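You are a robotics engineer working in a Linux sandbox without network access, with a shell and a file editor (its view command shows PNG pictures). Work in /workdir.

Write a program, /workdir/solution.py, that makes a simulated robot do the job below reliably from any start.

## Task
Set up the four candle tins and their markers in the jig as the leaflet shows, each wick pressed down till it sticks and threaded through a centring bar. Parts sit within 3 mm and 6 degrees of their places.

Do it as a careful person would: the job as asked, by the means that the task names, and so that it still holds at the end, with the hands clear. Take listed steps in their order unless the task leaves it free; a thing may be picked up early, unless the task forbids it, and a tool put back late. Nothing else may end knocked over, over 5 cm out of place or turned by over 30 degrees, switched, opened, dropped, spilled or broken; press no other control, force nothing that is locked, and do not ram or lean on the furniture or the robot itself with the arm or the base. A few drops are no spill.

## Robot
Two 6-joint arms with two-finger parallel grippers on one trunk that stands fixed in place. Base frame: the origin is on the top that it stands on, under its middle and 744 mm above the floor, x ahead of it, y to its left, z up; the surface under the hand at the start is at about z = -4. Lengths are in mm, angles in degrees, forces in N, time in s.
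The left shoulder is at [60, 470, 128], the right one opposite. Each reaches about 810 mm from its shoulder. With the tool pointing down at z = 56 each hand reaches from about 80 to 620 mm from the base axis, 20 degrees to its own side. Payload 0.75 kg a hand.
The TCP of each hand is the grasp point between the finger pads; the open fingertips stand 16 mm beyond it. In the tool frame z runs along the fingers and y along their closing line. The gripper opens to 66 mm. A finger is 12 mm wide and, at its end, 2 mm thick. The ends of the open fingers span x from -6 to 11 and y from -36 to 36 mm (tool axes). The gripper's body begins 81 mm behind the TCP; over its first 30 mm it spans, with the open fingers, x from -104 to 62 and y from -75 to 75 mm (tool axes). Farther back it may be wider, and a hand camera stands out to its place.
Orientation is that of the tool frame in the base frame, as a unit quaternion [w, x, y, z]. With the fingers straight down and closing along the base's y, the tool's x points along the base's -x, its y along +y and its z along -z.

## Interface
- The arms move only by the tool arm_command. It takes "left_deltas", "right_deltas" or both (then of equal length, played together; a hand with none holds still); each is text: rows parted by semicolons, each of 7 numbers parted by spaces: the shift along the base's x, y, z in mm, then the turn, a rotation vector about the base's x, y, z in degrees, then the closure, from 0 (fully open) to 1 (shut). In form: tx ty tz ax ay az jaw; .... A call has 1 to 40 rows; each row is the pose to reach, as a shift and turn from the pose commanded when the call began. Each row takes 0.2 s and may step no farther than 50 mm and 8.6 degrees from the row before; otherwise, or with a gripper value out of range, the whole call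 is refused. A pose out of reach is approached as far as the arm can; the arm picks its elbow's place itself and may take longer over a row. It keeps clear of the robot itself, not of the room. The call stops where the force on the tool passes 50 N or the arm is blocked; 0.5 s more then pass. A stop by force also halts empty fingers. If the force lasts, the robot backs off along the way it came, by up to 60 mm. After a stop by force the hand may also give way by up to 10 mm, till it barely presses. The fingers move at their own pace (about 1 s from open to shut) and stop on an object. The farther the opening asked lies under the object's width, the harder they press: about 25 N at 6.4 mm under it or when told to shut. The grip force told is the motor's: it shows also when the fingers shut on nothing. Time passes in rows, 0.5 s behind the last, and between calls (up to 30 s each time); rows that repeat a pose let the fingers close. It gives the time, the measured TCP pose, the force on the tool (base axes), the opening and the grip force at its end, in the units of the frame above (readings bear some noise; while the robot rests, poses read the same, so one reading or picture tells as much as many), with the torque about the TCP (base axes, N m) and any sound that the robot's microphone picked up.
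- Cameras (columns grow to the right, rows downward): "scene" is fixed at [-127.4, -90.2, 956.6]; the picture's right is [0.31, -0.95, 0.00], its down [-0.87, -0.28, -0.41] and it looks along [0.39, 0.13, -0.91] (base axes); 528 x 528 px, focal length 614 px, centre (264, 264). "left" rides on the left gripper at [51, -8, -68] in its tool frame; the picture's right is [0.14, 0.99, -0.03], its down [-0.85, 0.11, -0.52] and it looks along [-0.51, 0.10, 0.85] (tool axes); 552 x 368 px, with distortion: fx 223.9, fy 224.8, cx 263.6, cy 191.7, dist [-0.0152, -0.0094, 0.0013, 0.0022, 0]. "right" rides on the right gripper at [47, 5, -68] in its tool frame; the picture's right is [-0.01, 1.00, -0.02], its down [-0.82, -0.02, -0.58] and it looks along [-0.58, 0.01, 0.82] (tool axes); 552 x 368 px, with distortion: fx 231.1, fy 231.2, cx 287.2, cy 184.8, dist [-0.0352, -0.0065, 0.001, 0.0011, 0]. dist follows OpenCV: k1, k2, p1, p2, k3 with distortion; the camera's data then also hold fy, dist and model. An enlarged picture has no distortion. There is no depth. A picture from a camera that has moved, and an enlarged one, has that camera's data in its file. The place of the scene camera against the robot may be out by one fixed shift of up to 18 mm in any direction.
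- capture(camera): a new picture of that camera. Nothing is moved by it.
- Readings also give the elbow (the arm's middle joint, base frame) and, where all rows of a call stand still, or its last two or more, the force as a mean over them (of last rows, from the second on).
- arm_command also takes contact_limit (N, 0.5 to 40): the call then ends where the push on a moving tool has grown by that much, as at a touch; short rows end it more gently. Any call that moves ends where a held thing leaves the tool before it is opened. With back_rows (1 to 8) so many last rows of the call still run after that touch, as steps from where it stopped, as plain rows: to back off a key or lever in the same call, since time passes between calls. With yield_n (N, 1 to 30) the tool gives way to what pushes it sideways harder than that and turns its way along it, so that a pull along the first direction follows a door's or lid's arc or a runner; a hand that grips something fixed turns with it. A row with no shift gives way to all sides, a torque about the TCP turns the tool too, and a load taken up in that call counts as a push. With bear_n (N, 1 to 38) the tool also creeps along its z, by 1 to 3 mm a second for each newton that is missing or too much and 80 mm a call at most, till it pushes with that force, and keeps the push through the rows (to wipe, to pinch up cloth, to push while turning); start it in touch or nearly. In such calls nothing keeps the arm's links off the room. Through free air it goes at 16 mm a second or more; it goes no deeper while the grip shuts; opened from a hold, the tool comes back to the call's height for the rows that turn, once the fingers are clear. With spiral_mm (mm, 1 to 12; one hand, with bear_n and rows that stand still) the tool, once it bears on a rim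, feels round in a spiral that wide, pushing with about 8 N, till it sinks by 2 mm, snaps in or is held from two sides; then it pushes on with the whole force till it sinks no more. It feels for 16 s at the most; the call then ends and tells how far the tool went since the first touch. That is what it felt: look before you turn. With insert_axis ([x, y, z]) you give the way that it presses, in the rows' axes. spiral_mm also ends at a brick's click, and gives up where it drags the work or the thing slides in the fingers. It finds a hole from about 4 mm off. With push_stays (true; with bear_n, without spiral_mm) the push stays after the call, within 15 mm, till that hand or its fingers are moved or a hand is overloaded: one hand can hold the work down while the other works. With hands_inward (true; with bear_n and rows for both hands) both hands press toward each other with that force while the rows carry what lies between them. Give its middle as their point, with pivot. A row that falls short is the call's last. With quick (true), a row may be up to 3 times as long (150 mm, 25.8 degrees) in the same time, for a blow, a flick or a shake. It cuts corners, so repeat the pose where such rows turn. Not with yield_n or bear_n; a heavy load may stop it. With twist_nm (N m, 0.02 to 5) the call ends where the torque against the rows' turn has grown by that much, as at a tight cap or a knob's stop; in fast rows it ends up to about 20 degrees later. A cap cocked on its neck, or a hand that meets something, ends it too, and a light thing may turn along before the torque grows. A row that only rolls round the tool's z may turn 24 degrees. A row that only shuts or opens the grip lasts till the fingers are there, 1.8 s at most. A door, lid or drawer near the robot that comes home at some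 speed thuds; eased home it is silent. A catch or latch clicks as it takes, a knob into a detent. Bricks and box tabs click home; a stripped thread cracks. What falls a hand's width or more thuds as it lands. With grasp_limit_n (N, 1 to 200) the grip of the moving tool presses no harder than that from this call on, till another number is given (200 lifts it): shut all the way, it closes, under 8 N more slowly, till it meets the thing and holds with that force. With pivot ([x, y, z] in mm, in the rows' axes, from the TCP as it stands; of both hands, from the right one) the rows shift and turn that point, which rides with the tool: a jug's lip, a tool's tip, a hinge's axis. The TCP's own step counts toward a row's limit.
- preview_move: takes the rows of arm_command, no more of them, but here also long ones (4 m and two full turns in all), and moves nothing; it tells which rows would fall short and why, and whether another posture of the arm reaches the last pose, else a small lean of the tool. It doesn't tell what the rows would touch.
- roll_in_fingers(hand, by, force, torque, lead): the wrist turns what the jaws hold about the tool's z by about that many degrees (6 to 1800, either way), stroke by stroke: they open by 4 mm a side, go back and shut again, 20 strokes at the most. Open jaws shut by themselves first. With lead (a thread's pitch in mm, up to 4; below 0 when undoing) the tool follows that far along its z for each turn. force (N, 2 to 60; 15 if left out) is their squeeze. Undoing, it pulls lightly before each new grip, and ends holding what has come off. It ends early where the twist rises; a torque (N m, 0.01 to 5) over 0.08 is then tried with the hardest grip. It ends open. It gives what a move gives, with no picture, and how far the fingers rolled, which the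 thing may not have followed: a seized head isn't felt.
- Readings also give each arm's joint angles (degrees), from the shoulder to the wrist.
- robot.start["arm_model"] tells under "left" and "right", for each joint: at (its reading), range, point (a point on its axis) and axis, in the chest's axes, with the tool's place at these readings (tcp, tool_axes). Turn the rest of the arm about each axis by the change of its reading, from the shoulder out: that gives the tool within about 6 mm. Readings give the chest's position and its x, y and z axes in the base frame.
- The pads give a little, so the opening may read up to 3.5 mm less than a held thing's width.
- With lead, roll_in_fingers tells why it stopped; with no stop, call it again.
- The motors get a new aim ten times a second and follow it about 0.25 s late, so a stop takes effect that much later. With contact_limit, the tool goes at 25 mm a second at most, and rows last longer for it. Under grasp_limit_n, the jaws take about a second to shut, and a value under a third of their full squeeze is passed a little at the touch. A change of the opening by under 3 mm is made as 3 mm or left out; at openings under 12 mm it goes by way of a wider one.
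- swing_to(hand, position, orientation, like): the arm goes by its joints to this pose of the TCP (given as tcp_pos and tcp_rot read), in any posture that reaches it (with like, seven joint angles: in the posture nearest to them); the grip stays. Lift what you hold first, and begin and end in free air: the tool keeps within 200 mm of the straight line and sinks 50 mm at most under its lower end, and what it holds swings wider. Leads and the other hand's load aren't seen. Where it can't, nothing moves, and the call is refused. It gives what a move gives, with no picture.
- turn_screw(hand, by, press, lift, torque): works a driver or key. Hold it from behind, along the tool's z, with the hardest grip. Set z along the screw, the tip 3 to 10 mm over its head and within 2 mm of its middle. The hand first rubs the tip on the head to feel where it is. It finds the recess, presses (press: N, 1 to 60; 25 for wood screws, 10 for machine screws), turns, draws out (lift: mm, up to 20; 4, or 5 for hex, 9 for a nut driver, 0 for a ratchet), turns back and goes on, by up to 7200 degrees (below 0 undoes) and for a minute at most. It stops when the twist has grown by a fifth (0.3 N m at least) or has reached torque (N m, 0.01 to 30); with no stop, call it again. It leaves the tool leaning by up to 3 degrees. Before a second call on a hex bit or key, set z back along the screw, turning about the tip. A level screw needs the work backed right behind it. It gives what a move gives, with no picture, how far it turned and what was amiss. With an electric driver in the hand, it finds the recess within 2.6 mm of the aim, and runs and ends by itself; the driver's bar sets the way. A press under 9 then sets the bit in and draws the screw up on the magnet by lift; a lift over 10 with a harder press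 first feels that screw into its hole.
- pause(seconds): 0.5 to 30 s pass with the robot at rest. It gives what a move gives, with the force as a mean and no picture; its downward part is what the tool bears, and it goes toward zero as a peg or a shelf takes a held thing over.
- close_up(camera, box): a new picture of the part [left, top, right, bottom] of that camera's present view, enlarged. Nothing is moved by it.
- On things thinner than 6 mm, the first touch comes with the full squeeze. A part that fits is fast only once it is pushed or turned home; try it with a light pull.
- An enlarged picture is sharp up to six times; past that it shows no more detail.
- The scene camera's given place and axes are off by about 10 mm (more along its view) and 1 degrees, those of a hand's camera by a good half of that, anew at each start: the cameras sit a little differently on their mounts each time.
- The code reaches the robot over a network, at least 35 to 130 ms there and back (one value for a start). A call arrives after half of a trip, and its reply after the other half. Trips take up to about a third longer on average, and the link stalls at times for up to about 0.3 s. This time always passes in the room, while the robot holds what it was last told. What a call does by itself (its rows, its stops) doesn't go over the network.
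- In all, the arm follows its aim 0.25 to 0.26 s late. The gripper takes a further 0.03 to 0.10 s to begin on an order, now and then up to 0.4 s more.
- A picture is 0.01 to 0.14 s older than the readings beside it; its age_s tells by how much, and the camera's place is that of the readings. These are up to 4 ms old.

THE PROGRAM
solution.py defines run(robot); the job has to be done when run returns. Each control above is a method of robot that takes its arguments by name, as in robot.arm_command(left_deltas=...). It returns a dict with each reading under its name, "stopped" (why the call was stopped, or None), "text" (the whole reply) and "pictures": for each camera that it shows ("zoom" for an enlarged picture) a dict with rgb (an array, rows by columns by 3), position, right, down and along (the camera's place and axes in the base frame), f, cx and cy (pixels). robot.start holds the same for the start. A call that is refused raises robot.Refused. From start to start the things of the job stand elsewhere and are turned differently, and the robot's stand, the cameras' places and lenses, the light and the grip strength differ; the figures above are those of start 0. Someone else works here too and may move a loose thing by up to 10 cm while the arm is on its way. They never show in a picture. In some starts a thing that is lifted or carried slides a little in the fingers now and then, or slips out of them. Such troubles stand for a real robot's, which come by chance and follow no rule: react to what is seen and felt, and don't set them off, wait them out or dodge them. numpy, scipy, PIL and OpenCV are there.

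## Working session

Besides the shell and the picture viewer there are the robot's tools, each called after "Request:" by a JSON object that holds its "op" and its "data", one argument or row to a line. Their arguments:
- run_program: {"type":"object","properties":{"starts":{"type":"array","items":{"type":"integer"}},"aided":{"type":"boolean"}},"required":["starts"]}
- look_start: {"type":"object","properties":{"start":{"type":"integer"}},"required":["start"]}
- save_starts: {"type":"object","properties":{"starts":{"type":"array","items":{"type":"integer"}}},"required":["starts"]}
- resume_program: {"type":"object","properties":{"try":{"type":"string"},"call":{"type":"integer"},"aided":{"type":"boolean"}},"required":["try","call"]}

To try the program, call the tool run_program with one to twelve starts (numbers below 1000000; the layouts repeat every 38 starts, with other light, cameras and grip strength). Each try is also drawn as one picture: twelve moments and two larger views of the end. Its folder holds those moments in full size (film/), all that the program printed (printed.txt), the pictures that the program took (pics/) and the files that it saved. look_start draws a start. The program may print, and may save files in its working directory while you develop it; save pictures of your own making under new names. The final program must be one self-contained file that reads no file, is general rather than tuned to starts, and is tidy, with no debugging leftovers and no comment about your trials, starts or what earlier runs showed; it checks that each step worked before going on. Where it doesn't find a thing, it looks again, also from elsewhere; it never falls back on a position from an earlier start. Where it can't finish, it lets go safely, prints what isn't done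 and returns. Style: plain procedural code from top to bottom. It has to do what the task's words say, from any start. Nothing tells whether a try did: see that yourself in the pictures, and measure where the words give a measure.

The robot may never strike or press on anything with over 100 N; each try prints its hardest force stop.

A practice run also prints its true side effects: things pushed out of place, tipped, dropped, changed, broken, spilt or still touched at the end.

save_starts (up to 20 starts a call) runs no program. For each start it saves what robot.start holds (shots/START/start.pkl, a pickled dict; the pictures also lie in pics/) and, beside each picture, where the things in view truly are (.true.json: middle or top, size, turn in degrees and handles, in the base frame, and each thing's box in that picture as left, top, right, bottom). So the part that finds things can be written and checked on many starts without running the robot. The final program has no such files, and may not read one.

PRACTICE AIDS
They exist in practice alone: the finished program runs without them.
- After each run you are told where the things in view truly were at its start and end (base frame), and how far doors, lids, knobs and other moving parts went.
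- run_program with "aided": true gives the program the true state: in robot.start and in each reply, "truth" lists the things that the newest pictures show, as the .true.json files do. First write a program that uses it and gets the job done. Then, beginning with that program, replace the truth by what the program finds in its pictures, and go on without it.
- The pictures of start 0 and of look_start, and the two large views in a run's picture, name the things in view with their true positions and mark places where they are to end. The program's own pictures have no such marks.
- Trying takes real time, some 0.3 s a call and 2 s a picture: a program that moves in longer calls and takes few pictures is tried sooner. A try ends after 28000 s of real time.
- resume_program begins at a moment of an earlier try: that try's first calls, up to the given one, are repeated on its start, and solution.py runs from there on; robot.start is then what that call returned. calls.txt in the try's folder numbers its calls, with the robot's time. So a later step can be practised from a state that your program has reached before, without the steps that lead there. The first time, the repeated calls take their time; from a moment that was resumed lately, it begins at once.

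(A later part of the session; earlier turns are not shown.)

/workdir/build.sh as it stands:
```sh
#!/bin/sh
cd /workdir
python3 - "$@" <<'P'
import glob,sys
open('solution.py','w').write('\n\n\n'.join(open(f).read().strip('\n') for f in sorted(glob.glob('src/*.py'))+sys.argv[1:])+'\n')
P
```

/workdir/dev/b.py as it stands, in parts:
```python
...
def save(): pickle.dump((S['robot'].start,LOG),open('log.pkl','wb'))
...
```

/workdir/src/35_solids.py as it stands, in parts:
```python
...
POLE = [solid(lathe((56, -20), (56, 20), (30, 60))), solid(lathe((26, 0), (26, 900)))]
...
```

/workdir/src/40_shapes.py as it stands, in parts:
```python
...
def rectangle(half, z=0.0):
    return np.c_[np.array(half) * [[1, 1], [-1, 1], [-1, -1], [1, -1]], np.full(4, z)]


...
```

```bash
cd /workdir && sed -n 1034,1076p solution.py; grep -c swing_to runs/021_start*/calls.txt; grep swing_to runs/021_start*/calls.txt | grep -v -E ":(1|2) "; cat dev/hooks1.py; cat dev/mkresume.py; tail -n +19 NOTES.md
```

```text
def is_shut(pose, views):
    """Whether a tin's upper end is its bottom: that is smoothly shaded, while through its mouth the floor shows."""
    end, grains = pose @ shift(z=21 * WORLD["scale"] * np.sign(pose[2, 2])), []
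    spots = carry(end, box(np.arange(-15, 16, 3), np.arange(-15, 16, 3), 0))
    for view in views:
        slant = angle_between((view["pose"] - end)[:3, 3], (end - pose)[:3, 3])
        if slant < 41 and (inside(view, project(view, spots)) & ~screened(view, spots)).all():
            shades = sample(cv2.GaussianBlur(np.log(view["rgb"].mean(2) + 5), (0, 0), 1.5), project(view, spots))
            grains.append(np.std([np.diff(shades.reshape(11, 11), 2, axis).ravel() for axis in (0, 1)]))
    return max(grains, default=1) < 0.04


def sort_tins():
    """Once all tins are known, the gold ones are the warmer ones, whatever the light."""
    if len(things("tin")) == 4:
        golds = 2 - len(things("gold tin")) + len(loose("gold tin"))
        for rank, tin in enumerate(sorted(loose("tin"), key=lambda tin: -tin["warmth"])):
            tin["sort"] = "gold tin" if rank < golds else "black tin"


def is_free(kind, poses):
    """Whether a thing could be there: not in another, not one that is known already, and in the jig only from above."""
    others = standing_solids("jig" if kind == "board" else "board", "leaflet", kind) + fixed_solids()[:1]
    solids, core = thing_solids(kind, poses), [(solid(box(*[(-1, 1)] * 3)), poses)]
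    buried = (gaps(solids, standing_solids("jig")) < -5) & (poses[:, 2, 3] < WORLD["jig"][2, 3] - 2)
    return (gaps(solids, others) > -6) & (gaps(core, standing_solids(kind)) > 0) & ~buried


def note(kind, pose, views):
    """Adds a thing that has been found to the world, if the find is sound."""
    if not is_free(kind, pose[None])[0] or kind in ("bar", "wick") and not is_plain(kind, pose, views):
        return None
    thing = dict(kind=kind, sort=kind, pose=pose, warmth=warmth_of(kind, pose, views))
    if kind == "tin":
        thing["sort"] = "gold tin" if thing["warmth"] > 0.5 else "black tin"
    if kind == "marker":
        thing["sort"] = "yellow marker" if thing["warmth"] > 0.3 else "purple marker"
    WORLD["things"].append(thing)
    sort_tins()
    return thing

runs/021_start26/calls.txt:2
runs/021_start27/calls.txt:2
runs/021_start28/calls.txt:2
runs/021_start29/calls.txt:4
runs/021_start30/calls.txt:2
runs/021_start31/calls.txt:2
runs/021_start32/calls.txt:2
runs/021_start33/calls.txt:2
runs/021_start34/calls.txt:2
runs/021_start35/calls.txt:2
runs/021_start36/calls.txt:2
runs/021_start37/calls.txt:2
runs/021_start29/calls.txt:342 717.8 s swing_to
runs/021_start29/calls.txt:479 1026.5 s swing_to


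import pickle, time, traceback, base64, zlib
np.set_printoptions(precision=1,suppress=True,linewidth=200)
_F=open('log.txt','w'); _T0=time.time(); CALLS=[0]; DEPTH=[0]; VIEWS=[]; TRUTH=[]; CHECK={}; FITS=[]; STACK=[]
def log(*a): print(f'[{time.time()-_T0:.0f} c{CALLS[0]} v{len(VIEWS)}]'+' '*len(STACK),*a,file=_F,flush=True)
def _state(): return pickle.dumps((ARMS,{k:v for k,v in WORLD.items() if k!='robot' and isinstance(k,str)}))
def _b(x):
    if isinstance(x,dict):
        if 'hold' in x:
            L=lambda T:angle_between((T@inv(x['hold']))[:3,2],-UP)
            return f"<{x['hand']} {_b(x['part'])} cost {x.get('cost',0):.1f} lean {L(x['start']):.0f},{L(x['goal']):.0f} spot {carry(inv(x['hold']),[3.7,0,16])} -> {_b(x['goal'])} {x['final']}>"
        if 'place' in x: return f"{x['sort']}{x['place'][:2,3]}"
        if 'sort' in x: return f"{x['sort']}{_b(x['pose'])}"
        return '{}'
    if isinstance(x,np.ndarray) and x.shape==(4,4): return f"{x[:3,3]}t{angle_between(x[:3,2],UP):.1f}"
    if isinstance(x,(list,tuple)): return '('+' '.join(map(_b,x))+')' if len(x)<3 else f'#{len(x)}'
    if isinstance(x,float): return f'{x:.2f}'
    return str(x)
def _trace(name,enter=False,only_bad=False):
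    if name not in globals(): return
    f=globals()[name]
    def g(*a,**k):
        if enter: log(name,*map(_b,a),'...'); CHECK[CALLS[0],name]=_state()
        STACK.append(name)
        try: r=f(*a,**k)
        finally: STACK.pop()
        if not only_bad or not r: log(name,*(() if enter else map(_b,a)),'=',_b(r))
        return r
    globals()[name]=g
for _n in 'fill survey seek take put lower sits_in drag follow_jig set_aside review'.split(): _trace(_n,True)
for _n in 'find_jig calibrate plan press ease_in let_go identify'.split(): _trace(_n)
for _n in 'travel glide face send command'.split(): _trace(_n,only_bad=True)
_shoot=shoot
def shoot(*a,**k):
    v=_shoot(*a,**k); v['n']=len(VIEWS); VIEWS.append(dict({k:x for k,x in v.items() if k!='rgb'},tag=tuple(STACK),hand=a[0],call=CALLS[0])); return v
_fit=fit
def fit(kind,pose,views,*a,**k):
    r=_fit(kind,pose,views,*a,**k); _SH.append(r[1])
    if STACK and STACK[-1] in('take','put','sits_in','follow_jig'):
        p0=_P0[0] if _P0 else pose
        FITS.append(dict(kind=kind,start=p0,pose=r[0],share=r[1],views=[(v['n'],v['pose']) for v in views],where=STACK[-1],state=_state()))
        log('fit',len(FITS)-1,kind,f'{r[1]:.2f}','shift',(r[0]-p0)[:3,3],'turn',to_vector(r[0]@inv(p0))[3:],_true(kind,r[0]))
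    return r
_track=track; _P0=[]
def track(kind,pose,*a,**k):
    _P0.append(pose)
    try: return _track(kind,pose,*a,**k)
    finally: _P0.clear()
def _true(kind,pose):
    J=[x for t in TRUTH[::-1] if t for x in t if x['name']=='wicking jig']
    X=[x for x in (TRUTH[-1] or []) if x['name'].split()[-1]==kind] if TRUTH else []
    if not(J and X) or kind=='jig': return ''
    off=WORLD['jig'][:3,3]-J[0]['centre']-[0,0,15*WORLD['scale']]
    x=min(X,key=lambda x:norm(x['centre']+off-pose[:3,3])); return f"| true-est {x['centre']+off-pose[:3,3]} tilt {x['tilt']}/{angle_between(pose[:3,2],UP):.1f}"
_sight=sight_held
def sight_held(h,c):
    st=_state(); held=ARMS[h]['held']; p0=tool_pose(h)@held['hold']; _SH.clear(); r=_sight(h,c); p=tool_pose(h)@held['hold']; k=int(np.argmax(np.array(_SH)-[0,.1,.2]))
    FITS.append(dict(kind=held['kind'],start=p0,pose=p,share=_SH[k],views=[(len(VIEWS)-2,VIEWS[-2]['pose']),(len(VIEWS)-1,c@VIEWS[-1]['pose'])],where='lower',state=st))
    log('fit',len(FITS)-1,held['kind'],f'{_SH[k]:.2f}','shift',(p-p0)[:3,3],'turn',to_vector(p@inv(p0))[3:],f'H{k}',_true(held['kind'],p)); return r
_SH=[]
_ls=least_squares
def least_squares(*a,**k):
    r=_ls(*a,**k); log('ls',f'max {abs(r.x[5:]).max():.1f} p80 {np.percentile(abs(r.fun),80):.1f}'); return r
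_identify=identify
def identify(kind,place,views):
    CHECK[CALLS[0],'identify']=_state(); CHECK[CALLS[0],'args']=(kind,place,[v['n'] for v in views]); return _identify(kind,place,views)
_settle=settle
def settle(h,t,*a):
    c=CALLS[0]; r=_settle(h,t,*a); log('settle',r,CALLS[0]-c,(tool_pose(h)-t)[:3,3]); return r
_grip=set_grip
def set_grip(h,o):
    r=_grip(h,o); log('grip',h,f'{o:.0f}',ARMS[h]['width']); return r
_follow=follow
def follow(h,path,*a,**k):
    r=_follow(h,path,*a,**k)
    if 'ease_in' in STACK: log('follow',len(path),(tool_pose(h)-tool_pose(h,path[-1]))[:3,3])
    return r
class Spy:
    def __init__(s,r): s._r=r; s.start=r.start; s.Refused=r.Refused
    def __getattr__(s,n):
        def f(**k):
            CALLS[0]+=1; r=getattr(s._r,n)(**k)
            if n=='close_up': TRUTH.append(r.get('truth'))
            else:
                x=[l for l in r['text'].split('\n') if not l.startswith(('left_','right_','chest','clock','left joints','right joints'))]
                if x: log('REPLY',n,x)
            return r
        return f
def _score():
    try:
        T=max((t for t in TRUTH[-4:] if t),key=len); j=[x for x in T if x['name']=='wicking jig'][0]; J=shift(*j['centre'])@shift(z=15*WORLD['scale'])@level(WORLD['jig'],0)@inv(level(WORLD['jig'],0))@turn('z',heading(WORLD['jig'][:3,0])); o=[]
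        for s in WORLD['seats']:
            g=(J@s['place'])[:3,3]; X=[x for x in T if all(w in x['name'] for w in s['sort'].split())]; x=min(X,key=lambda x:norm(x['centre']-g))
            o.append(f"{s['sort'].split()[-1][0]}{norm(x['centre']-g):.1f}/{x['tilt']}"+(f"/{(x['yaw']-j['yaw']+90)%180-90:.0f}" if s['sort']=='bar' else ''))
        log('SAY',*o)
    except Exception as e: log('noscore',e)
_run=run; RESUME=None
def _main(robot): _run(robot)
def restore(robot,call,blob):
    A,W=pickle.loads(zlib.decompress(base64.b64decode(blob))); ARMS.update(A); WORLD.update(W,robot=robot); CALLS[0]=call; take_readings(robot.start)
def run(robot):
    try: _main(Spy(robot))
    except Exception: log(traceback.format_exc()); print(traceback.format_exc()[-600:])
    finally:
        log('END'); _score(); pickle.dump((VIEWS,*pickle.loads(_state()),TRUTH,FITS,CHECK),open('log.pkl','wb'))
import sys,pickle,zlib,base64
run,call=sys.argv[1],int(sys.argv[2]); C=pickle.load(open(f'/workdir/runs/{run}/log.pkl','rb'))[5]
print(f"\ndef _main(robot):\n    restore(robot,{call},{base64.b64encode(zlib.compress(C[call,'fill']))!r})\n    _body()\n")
```

```bash
cd /workdir && sed -n 596,748p solution.py; cat dev/lib.py
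```

```text
EDGES = {"jig": jig_edges, "tin": tin_edges, "marker": marker_edges, "wick": wick_edges, "bar": bar_edges,
         "board": board_edges, "leaflet": leaflet_edges}


# ---------------------------------------------------------------- fitting shapes to edges

def slopes(view, red_only):
    """The picture's gradient: of the red of lit wood, or of whichever colour changes most."""
    if ("slopes", red_only) not in view:
        image = view["rgb"] / 120 if red_only else np.log(view["rgb"] + 14)
        image = cv2.GaussianBlur(image, (0, 0), 0.7 if red_only else 1.0)
        both = np.stack([cv2.Sobel(image, -1, 1, 0), cv2.Sobel(image, -1, 0, 1)], -1) / 8
        channel = np.argmax(np.sum(both ** 2, -1), -1) * (not red_only)
        view["slopes", red_only] = np.take_along_axis(both, channel[..., None, None], 2)[:, :, 0]
    return view["slopes", red_only]


def screened(view, points, screens=()):
    """Which points the robot itself, or the solids in screens, hide from a view."""
    eye = view["pose"][:3, 3]
    return hidden(eye, points, view["screens"]) | hidden(eye, points + 3 * unit(eye - points), screens)


def seen_edges(kind, pose, view, screens):
    """The samples of a shape's edges that a view shows, past the fingers and the solids in screens.

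    Gives their places and normals in the shape's frame, and the picture's step for a mm along each normal.
    """
    eye = carry(inv(pose), view["pose"][:3, 3])
    edges = EDGES[kind](eye / scale_of(kind)) * scale_of(kind)
    if screens is not None:
        places = carry(pose, edges[:, 0])
        edges = edges[inside(view, project(view, places), 4) & ~screened(view, places, screens)]
    points = edges[:, 0]
    normals = unit(np.cross(edges[:, 1], points - eye))
    normals *= np.where(np.sum(normals * edges[:, 2], 1) < 0, -1, 1)[:, None]
    return points, normals, np.diff(project(view, carry(pose, [points, points + 0.1 * normals])), axis=0)[0] * 10


def match_edges(kind, pose, view, reach, screens):
    """Seeks the picture's edge across each sample of the shape's edges, up to reach mm away.

    Gives, in the shape's frame, the samples, their normals, how far off the edge lies (nan if none
    was found) and the size of a pixel there.
    """
    points, normals, across = seen_edges(kind, pose, view, screens)
    pixels = project(view, carry(pose, points))
    pixel = 1 / (norm(across, axis=1) + 1e-9)
    if len(points) == 0:
        return points, normals, pixel, pixel
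    limit = np.clip(reach / pixel, 2, 60)[:, None]
    steps = np.arange(-np.ceil(limit.max()) - 1, np.ceil(limit.max()) + 1.5)
    slope = sample(slopes(view, kind == "jig"), pixels[:, None] + unit(across)[:, None] * steps[:, None])
    fall = -np.einsum("nsk,nk->ns", slope, unit(across))
    askew = abs(np.einsum("nsk,nk->ns", slope, unit(across)[:, ::-1] * [1, -1]))[:, 1:-1]
    fall = fall if kind == "jig" else abs(fall)
    before, here, after = fall[:, :-2], fall[:, 1:-1], fall[:, 2:]
    peaks = (here >= before) & (here > after) & (here > 2 * askew) & (here > (0.05 if kind == "jig" else 0.018))
    merit = peaks * np.sqrt(abs(here)) * (1 - 0.6 * (steps[1:-1] / limit) ** 2) * (abs(steps[1:-1]) <= limit)
    best = np.arange(len(points)), merit.argmax(1)
    offset = steps[1:-1][best[1]] + 0.5 * (before - after)[best] / np.minimum((before - 2 * here + after)[best], -1e-9)
    return points, normals, np.where(merit[best] > 0, offset * pixel, np.nan), pixel


def fit(kind, pose, views, reaches, leeway=(50, 50, 50, 30, 30, 30), screens=(), expected=None):
    """Moves a shape onto its edges in the views. Gives its pose and the share of its edges that were met.

    The leeway tells how far it may lie from where it's expected, along and about its own axes. Each view
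    may also be shifted as a whole, by about its slack.
    """
    if not views:
        return pose, 0.0
    expected = pose if expected is None else expected
    prior = 1 / np.square(np.r_[leeway, np.repeat([view["slack"] for view in views], 3)])
    shifts = np.zeros((len(views), 3))
    for reach in reaches:
        matches = [match_edges(kind, pose @ shift(*by), view, reach, screens) for view, by in zip(views, shifts)]
        points, normals, offsets, pixel = map(np.concatenate, zip(*matches))
        found = np.isfinite(offsets)
        if found.sum() < 8:
            return pose, 0.0
        effect = np.c_[normals, np.radians(np.cross(points, normals)), block_diag(*[match[1] for match in matches])]
        effect, offsets, grain = effect[found], offsets[found], 0.5 * pixel[found] + (0.1 if kind == "jig" else 0.25)
        drift, step = np.r_[to_vector(inv(expected) @ pose), shifts.ravel()], 0 * prior
        for width in (1.0, 0.6, 0.4, 0.25, 0.25):
            weights = (1 + ((offsets - effect @ step) / np.maximum(width * reach, grain)) ** 2) ** -2
            weights = weights / np.maximum(2 * grain, 0.5 * reach) ** 2
            step = np.linalg.solve(effect.T @ (effect * weights[:, None]) + np.diag(prior),
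                                   effect.T @ (weights * offsets) - prior * drift)
        pose, shifts = pose @ to_pose(step[:6]), shifts + step[6:].reshape(-1, 3)
        share = np.sum(abs(offsets - effect @ step) < 1.4 * grain) / max(len(points), 20)
    return pose, share


def covered(view, screens=()):
    """Where the picture shows the hand's own fingers or one of the screens, or is at its border."""
    pixels = np.stack(np.meshgrid(*[np.arange(1.5, size, 4) for size in view["size"]]), -1)
    rays = np.c_[(pixels.reshape(-1, 2) - view["centre"]) / view["f"], np.ones(pixels.size // 2)]
    mask = np.uint8(screened(view, carry(view["pose"], 1000 * rays), screens)).reshape(pixels.shape[:2])
    mask = cv2.resize(cv2.dilate(mask, None), tuple(view["size"]), interpolation=cv2.INTER_NEAREST)
    return np.pad(mask[1:-1, 1:-1], 1, constant_values=1) > 0


def edge_distances(view):
    """For eight directions, how many quarter pixels away the nearest edge of that direction is. 255 is unknown."""
    if "distances" not in view:
        slope = slopes(view, False)
        grain = np.clip(cv2.medianBlur(np.uint8(np.minimum(norm(slope, axis=2), 0.2) * 1000), 41), 6, 22) / 1000
        edges = cv2.Canny(*np.int16(np.moveaxis(slope, -1, 0) / grain * 100), 200, 350, L2gradient=True) > 0
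        masks = [edges & ((heading(slope) - 22.5 * (way - 1)) % 180 <= 45) for way in range(8)]
        maps = [cv2.distanceTransform(np.uint8(~mask), cv2.DIST_L2, 3) for mask in masks]
        view["distances"] = np.uint8(np.where(covered(view), 255, np.minimum(np.array(maps), 63.5) * 4))
    return view["distances"]


def agreement(kind, pose, moves, views, tolerance, screens=None, stride=1):
    """For each small move of a shape, how many more of its edge samples lie near edges of the views than not."""
    total = np.zeros(len(moves))
    for view in views:
        if not inside(view, project(view, pose[:3, 3]), -250 if kind in ("board", "leaflet") else -40):
            continue
        points, _, across = (values[::stride] for values in seen_edges(kind, pose, view, screens))
        if len(points) == 0:
            continue
        worth = np.maximum(1 - (np.arange(256) / 4 / (1 + tolerance * norm(across, axis=1).mean())) ** 2, 0) - 0.45
        worth[255] = 0
        frames = np.float32(inv(view["pose"]) @ pose @ moves)[:, :3]
        x, y, depth = np.tensordot(frames, np.float32(np.insert(points, 3, 1, 1).T), 1).swapaxes(0, 1)
        zoom = view["f"] / np.maximum(depth, 1)
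        columns, rows = (np.clip(value * zoom + float(centre + 0.5), 0, float(size - 1)).astype(np.int32)
                         for value, centre, size in zip((x, y), view["centre"], view["size"]))
        ways = np.round(heading(across) / 22.5).astype(int) % 8
        total += worth[edge_distances(view)[ways, rows, columns]].sum(1)
    return total


def track(kind, pose, views, leeway, screens=()):
    """Finds a shape near a pose, by trying ever smaller moves. Gives its pose and the share of its edges met."""
    leeway, start = np.array(leeway, float), pose
    for part in (1, 0.7, 0.5, 0.35, 0.25, 0.15):
        moves = to_pose(np.r_[np.zeros((1, 6)), WORLD["dice"].normal(0, 0.6 * part * leeway, (250, 6))])
        drift = np.sum((to_vector(inv(start) @ pose @ moves) / leeway) ** 2, 1)
        merit = agreement(kind, pose, moves, views, max(0.8, 0.9 * part * leeway[:3].max()), screens)
        pose = pose @ moves[np.argmax(merit - 0.3 * drift)]
    return fit(kind, pose, views, np.array([1.3, 1, 0.8]) * max(1, leeway[:3].max() / 6), leeway, screens, start)


def rough_matches(kind, views, poses, moves, tolerance):
    """Each of the poses after the move that suits the views best, the best of them first."""
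    merits = np.array([agreement(kind, pose, moves, views, tolerance, stride=2) for pose in poses])
    return (poses @ moves[merits.argmax(1)])[np.argsort(-merits.max(1))]

import sys,glob,pickle,time,json,os
sys.path.insert(0,'/workdir/dev')
from plot import *
for _f in sorted(glob.glob('/workdir/src/*.py')): exec(compile(open(_f).read(),_f,'exec'))
np.set_printoptions(precision=2,suppress=True,linewidth=200)
class LazyView(dict):
    def __missing__(self,k):
        if k=='rgb': self[k]=np.float32(cv2.imread(self['file'])[...,::-1]); return self[k]
        raise KeyError(k)
TRUTH=[]; FITS=[]; CHECK={}
def state(b):
    A,W=pickle.loads(b); ARMS.clear(); ARMS.update(A); WORLD.update(W); _fix()
def _fix():
    [t.setdefault('warmth',2.0*('gold' in t['sort'])) for t in WORLD.get('things',[])]; WORLD.setdefault('surveyed',True); WORLD['things']=[t for t in WORLD.get('things',[]) if t['kind']!='unseen']
def load(run):
    V,A,W,*R=pickle.load(open(f'/workdir/runs/{run}/log.pkl','rb'))
    ARMS.clear();ARMS.update(A);WORLD.clear();WORLD.update(W);_fix(); TRUTH[:]=R[0] if R else []; FITS[:]=R[1] if len(R)>1 else []; CHECK.clear(); CHECK.update(R[2] if len(R)>2 else {})
    for v in V:
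        v.setdefault('slack',.01)
        if 'screens' not in v: v['screens']=finger_solids(v['tool'],v['width'])
    F=sorted(glob.glob(f'/workdir/runs/{run}/pics/*_zoom.png'),key=lambda f:int(f.split('/')[-1].split('_')[0]))
    assert len(F)==len(V),(len(F),len(V))
    return [LazyView({k:x for k,x in v.items() if k!='rgb'},file=f) for v,f in zip(V,F)]
def bgr(v,g=1): return np.uint8(255*(v['rgb'][...,::-1]/255)**g).copy()
def dots(im,v,P,col=(0,255,255),z=1):
    for u in project(v,np.reshape(P,(-1,3))):
        if abs(u).max()<3000: cv2.circle(im,tuple(np.int32(((u+.5)*z-.5)*16)),10,col,-1,cv2.LINE_AA,4)
def rect(v,T,a,b,ra,rb,k,tick=10,g=.6,off=(0,0,0)):
    A,B=np.meshgrid(np.arange(ra[0],ra[1],1/k),np.arange(rb[1],rb[0],-1/k)); P=A[...,None]*np.array(a)+B[...,None]*np.array(b)+off
    im=sample(bgr(v,g),project(v,carry(T,P.reshape(-1,3)))).reshape(A.shape+(3,)).copy(); o=im.copy()
    for x in np.arange(np.ceil(ra[0]/tick)*tick,ra[1],tick):
        u=int(round((x-ra[0])*k)); cv2.line(o,(u,0),(u,9999),(0,255,255)); [cv2.putText(i,f'{x:g}',(u-8,10),0,.35,(255,0,0)) for i in(im,o)]
    for y in np.arange(np.ceil(rb[0]/tick)*tick,rb[1],tick):
        u=int(round((rb[1]-y)*k)); cv2.line(o,(0,u),(9999,u),(0,255,255)); [cv2.putText(i,f'{y:g}',(0,u+3),0,.35,(255,0,0)) for i in(im,o)]
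    return cv2.addWeighted(im,.75,o,.25,0)
RUNS=['009_start17','009_start13']+[f'010_start{n}' for n in (1,2,4,5,7,10,11,20,23,25)]
def truths():
    T=list({(x['name'],tuple(x['centre'])):dict(x) for t in TRUTH if t for x in t}.values())
    j=[x for x in T if x['name']=='wicking jig'][0]; off=WORLD['jig'][:3,3]-j['centre']-[0,0,15*WORLD['scale']]
    for x in T: x['p']=x['centre']+off; x['kind']=x['name'].split()[-1]
    return T
def poses():
    O={}
    for k in (0,1): O.update(pickle.load(open(f'/workdir/dev/poses{k}.pkl','rb')))
    return O
def overlay(v,kind,P,half=None,size=400,g=.7,screens=()):
    p,n,off,px=match_edges(kind,P,v,.8,screens); half=half or dict(tin=40,marker=22,wick=42,bar=42).get(kind,200)
    c=project(v,P[:3,3]); h=half*v['f']/carry(inv(v['pose']),P[:3,3])[2]; k=size/2/h
    im=cv2.warpAffine(bgr(v,g),np.array([[k,0,size/2-k*c[0]],[0,k,size/2-k*c[1]]]),(size,size),flags=cv2.INTER_CUBIC)
    for u,o in zip(project(v,carry(P,p)),off): cv2.circle(im,tuple(np.int32(((u-c)*k+size/2)*16)),20,(0,255,0) if abs(o)<.55 else (255,0,255),-1,cv2.LINE_AA,4)
    return im
def world(r):
    V=load(r); W={}
    for k in (0,1): W.update(pickle.load(open(f'/workdir/dev/worlds{k}.pkl','rb')))
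    WORLD['things']=W[r]
    for h in HANDS: ARMS[h]['joints']=joints_for(h,shift(240, -370 * SIDE[h], 200) @ pointing(75 * SIDE[h], 12))
    return V
def lean(T): return angle_between(T[:3,2],-UP)
def brief(m):
    return f"{m['kind'][0]}{m['hand'][0].upper()}{m['cost']:.0f}({lean(m['start']@inv(m['hold'])):.0f},{lean(m['goal']@inv(m['hold'])):.0f})"+('' if m['final'] else '>%d,%d,%s'%(*m['goal'][:2,3],'xyz'[abs(m['goal'][2,:3]).argmax()]+'-+'[int(m['goal'][2,:3].sum()>0)]))
FULL=[os.path.basename(os.path.dirname(f)) for f in sorted(glob.glob('/workdir/runs/*/log.txt')) if f>='/workdir/runs/011']
def start_truths(V):
    n=min([i for i,v in enumerate(V) if 'fill' in v['tag']]+[len(V)]); full=TRUTH[:]; TRUTH[:]=full[:n]; T=truths(); TRUTH[:]=full; return T,n
def surveys(run):
    """yields tile views with WORLD things = what was finally found"""
    if run in RUNS:
        V=world(run); yield [v for v in V if isinstance(v['tag'],str) and v['tag'].startswith('tile')],V
    else:
        V=load(run); first=min(k for k in CHECK if k[1]=='fill')
        for c,n in sorted(CHECK):
            if n=='survey' and c<first[0]:
                state(CHECK[first]); yield [v for v in V if v['call']>c][:24],[v for v in V if v['call']<=first[0]]
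```

```bash
cd /workdir && cp solution.py /workdir/dev/solution_021.py
cat > solution.py <<'E'
def run(robot):
    print(robot.start["stopped"])
    print(robot.start["text"][:1500])
    robot.capture(camera="scene")
    robot.capture(camera="left")
    robot.capture(camera="right")
    robot.close_up(camera="scene", box=[140, 330, 340, 528])
    robot.close_up(camera="scene", box=[80, 90, 280, 290])
E
```

```text
(no output)
```

Request:
{"op": "resume_program", "data": {
  "try": "021_start29",
  "call": 341
}}

```text
start 29: the program ran to its end; ended at 717 s after 5 calls; force stops 0; side effects: none; picture: runs/022_start29/film.png
truly, at the start (base frame, mm): wicking jig middle [250.0, 6.0, 13.0], turned -20.0 degrees; black candle tin middle [430.0, 425.0, 28.0], turned 17.0 degrees; black candle tin middle [381.0, 362.0, 37.0], turned 61.0 degrees; gold candle tin middle [452.0, 261.0, 37.0], turned -61.0 degrees; gold candle tin middle [365.0, 239.0, 37.0], turned 74.0 degrees; centring bar middle [182.0, -135.0, 7.0], turned -93.0 degrees; centring bar middle [475.0, -181.0, 24.0], turned -116.0 degrees; centring bar middle [476.0, -303.0, 17.0], turned 156.0 degrees; centring bar middle [414.0, -247.0, 24.0], turned -133.0 degrees; purple scent marker middle [200.0, 366.0, 17.0], turned -46.0 degrees; yellow scent marker middle [129.0, 333.0, 17.0], turned 114.0 degrees; tabbed wick middle [273.0, -154.0, 50.0], turned -11.0 degrees; tabbed wick middle [330.0, -163.0, 50.0], turned -16.0 degrees; tabbed wick middle [387.0, -172.0, 50.0], turned -111.0 degrees; tabbed wick middle [444.0, -181.0, 50.0], turned -179.0 degrees; tin board middle [375.0, 306.0, 8.0], turned -82.0 degrees
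truly, at the end (base frame, mm): wicking jig middle [250.0, 6.0, 13.0], turned -20.0 degrees; black candle tin middle [430.0, 426.0, 28.0], turned 17.0 degrees; black candle tin middle [283.0, 41.0, 37.0], turned 39.0 degrees; gold candle tin middle [254.0, -41.0, 37.0], turned 3.0 degrees; gold candle tin middle [172.0, -12.0, 37.0], turned -49.0 degrees; centring bar middle [182.0, -135.0, 7.0], turned -93.0 degrees; centring bar middle [475.0, -181.0, 24.0], turned -116.0 degrees; centring bar middle [476.0, -303.0, 17.0], turned 156.0 degrees; centring bar middle [414.0, -247.0, 24.0], turned -133.0 degrees; purple scent marker middle [200.0, 366.0, 17.0], turned -46.0 degrees; yellow scent marker middle [129.0, 333.0, 17.0], turned 114.0 degrees; tabbed wick middle [273.0, -154.0, 50.0], turned -11.0 degrees; tabbed wick middle [330.0, -163.0, 50.0], turned -16.0 degrees; tabbed wick middle [387.0, -172.0, 50.0], turned -111.0 degrees; tabbed wick middle [444.0, -181.0, 50.0], turned -179.0 degrees; tin board middle [375.0, 306.0, 8.0], turned -82.0 degrees
None
clock: 717.0
left_tcp_pos: [238.6, 371.8, 199.3]
left_tcp_rot: [0.078, 0.605, 0.79, -0.059]
left_wrist_force: [3.1, -3.1, 2.4]
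left_wrist_torque: [-0.09, -0.06, 0.13]
left_width: 66.0
left_finger_force: 0.2
left_joint angles: [19.8, -34.5, 0.0, 127.2, 9.2, 80.9, -56.1]
left_elbow: [-54.2, 511.0, 409.1]
right_tcp_pos: [25.2, -14.7, 101.8]
right_tcp_rot: [-0.48, 0.255, 0.82, 0.178]
right_wrist_force: [0.2, 2.1, 4.6]
right_wrist_torque: [-0.06, 0.08, 0.08]
right_width: 66.0
right_finger_force: 0.1
right_joint angles: [73.3, 16.4, 0.0, 116.1, 80.6, 56.5, 52.6]
right_elbow: [100.7, -333.9, 398.9]
right hand out of reach, approached as far as the arm can: row 3 (row 3: the arm would meet the robot's body; short by 3.0 mm and 0.0 degrees)
right joints allow a turn about the tool's z of: [20.0, 0.0]
chest position: [-0.1, 0.1, 128.1]
chest axes: [[1.0, 0.0, 0.0], [0.0, 1.0, 0.0], [0.0, 0.0, 1.0]]
```

Request:
{"op": "resume_program", "data": {
  "try": "021_start29",
  "call": 478
}}

```text
start 29: the program ran to its end; ended at 1028 s after 5 calls; force stops 0; side effects: wt tin0 is still touched; picture: runs/023_start29/film.png
truly, at the start (base frame, mm): wicking jig middle [250.0, 6.0, 13.0], turned -20.0 degrees; black candle tin middle [430.0, 425.0, 28.0], turned 17.0 degrees; black candle tin middle [381.0, 362.0, 37.0], turned 61.0 degrees; gold candle tin middle [452.0, 261.0, 37.0], turned -61.0 degrees; gold candle tin middle [365.0, 239.0, 37.0], turned 74.0 degrees; centring bar middle [182.0, -135.0, 7.0], turned -93.0 degrees; centring bar middle [475.0, -181.0, 24.0], turned -116.0 degrees; centring bar middle [476.0, -303.0, 17.0], turned 156.0 degrees; centring bar middle [414.0, -247.0, 24.0], turned -133.0 degrees; purple scent marker middle [200.0, 366.0, 17.0], turned -46.0 degrees; yellow scent marker middle [129.0, 333.0, 17.0], turned 114.0 degrees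; tabbed wick middle [273.0, -154.0, 50.0], turned -11.0 degrees; tabbed wick middle [330.0, -163.0, 50.0], turned -16.0 degrees; tabbed wick middle [387.0, -172.0, 50.0], turned -111.0 degrees; tabbed wick middle [444.0, -181.0, 50.0], turned -179.0 degrees; tin board middle [375.0, 306.0, 8.0], turned -82.0 degrees
truly, at the end (base frame, mm): wicking jig middle [250.0, 6.0, 13.0], turned -20.0 degrees; black candle tin middle [201.0, 70.0, 94.0], turned -102.0 degrees; black candle tin middle [283.0, 41.0, 37.0], turned 39.0 degrees; gold candle tin middle [254.0, -41.0, 37.0], turned 3.0 degrees; gold candle tin middle [172.0, -12.0, 37.0], turned -49.0 degrees; centring bar middle [182.0, -135.0, 7.0], turned -93.0 degrees; centring bar middle [475.0, -181.0, 24.0], turned -116.0 degrees; centring bar middle [476.0, -303.0, 17.0], turned 156.0 degrees; centring bar middle [414.0, -247.0, 24.0], turned -133.0 degrees; yellow scent marker middle [129.0, 333.0, 17.0], turned 114.0 degrees; tabbed wick middle [273.0, -154.0, 50.0], turned -11.0 degrees; tabbed wick middle [330.0, -163.0, 50.0], turned -16.0 degrees; tabbed wick middle [387.0, -172.0, 50.0], turned -111.0 degrees; tabbed wick middle [444.0, -181.0, 50.0], turned -179.0 degrees; wick board middle [349.0, -227.0, 8.0], turned -99.0 degrees; tin board middle [375.0, 306.0, 8.0], turned -82.0 degrees
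None
clock: 1027.4
left_tcp_pos: [204.2, 69.6, 113.1]
left_tcp_rot: [0.093, 0.169, 0.981, -0.005]
left_wrist_force: [0.6, -0.5, 3.8]
left_wrist_torque: [0.13, 0.08, -0.04]
left_width: 51.2
left_finger_force: 32.0
left_joint angles: [74.6, 12.5, 0.0, 96.7, -10.2, 66.0, 58.7]
left_elbow: [92.8, 351.0, 408.1]
right_tcp_pos: [236.9, -366.0, 199.3]
right_tcp_rot: [0.091, -0.631, 0.766, 0.079]
right_wrist_force: [3.7, 3.4, 4.1]
right_wrist_torque: [-0.03, -0.05, -0.13]
right_width: 66.0
right_finger_force: 0.1
right_joint angles: [18.6, -34.6, 0.0, 127.5, 12.4, 80.7, -61.7]
right_elbow: [-55.3, -508.9, 408.9]
left joints allow a turn about the tool's z of: [230.0, -110.0]
chest position: [-0.1, 0.1, 128.1]
chest axes: [[1.0, 0.0, 0.0], [0.0, 1.0, 0.0], [0.0, 0.0, 1.0]]
```

```bash
cd /workdir && sed -n 470,500p runs/021_start29/calls.txt; cat > dev/sheet.py <<'E'
import glob,os,sys
from PIL import Image, ImageDraw
def pics(run):
    cu=[(int(p[0]),float(p[1])) for p in map(str.split,open(f'/workdir/runs/{run}/calls.txt')) if p[3]=='close_up']
    files=sorted(glob.glob(f'/workdir/runs/{run}/pics/*_zoom.png'),key=lambda f:int(os.path.basename(f).split('_')[0]))
    return list(zip(files,cu))
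def sheet(sel,out,cols=14,s=114):
    h=s*2//3; rows=(len(sel)+cols-1)//cols
    M=Image.new('RGB',(cols*s,rows*h))
    for k,(f,c) in enumerate(sel):
        i=Image.open(f).convert('RGB').point(lambda v:255*(v/255)**.7); i.thumbnail((s,s))
        d=ImageDraw.Draw(i); t=f"{c[0]}"; d.rectangle((0,0,6*len(t)+4,11),fill=(0,0,0)); d.text((2,0),t,fill=(255,255,0))
        M.paste(i,(s*(k%cols),h*(k//cols)))
    M.save(out)
if __name__=='__main__':
    sheet(pics(sys.argv[1])[int(sys.argv[2]):int(sys.argv[3])],sys.argv[4])
E
python3 dev/sheet.py 021_start31 56 300 /tmp/s31.png
```

```text
470 1000.0 s close_up
471 1007.5 s arm_command
472 1009.2 s arm_command
473 1015.9 s arm_command
474 1015.9 s close_up
475 1017.8 s arm_command
476 1019.9 s arm_command
477 1021.5 s arm_command
478 1025.7 s arm_command
479 1026.5 s swing_to
480 1027.6 s arm_command
481 1030.6 s arm_command
482 1032.4 s arm_command
483 1032.5 s close_up
484 1035.5 s arm_command
485 1035.5 s close_up
486 1037.9 s arm_command
487 1038.0 s close_up
488 1043.2 s arm_command
489 1043.3 s close_up
490 1049.5 s arm_command
491 1049.6 s close_up
492 1051.9 s arm_command
493 1052.0 s close_up
494 1056.6 s arm_command
495 1056.7 s close_up
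496 1065.3 s arm_command
497 1067.0 s arm_command
498 1070.9 s arm_command
499 1070.9 s close_up
500 1072.9 s arm_command
```

View /tmp/s31.png

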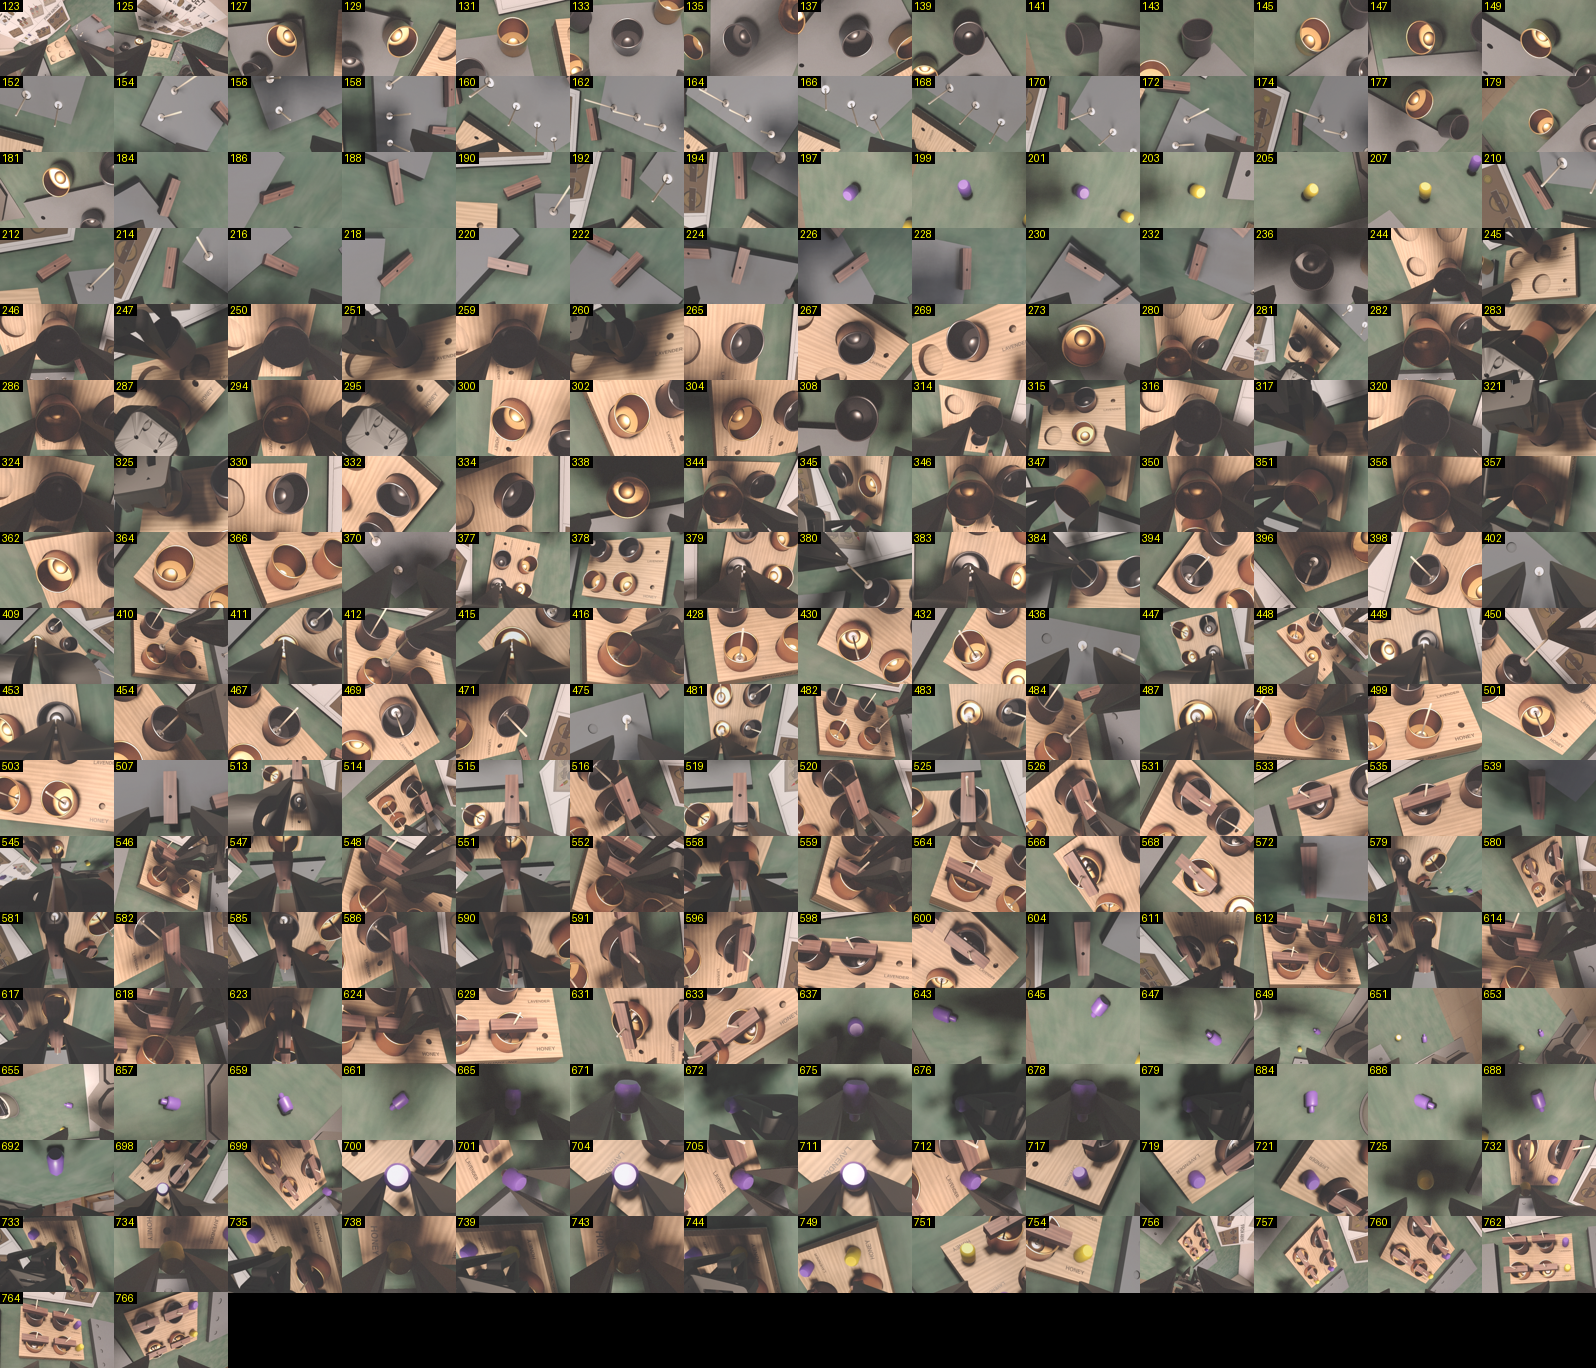

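```bash
cd /workdir && ./build.sh && md5sum solution.py dev/solution_021.py && sed -n 634,646p runs/021_start31/calls.txt && python3 - <<'E'
import sys; sys.path.insert(0,'dev')
from sheet import *
sheet([p for p in pics('021_start29') if 472<p[1][0]<545]+[p for p in pics('021_start31') if 636<p[1][0]<662],'/tmp/a.png',8,200)
E
```

```text
38c1125cc772b9e07bbcaf12d88e2d30  solution.py
38c1125cc772b9e07bbcaf12d88e2d30  dev/solution_021.py
634 1124.6 s arm_command
635 1126.4 s arm_command
636 1132.6 s arm_command
637 1132.7 s close_up
638 1134.8 s arm_command
639 1136.4 s arm_command
640 1138.0 s arm_command
641 1139.7 s arm_command
642 1143.0 s arm_command
643 1143.2 s close_up
644 1147.4 s arm_command
645 1147.5 s close_up
646 1151.8 s arm_command
```

View /tmp/a.png

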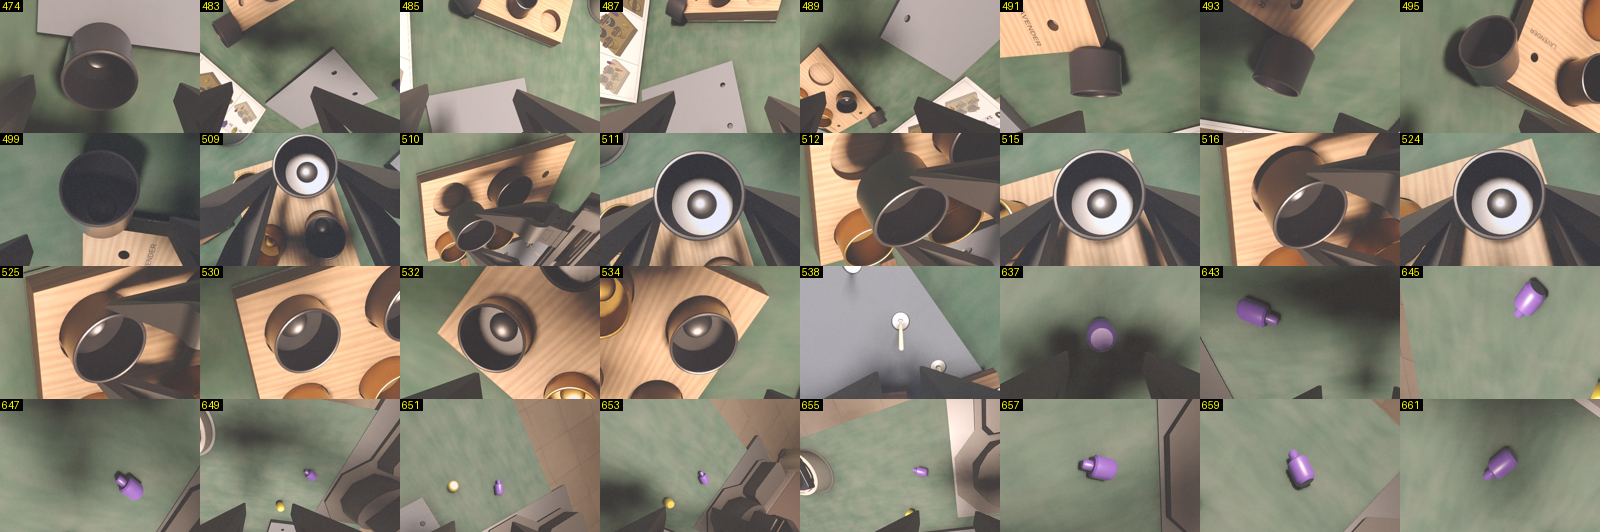

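```bash
cd /workdir && for n in 37 30 26 36; do python3 dev/sheet.py 021_start$n 56 300 /tmp/s$n.png; done
```

```text
(no output)
```

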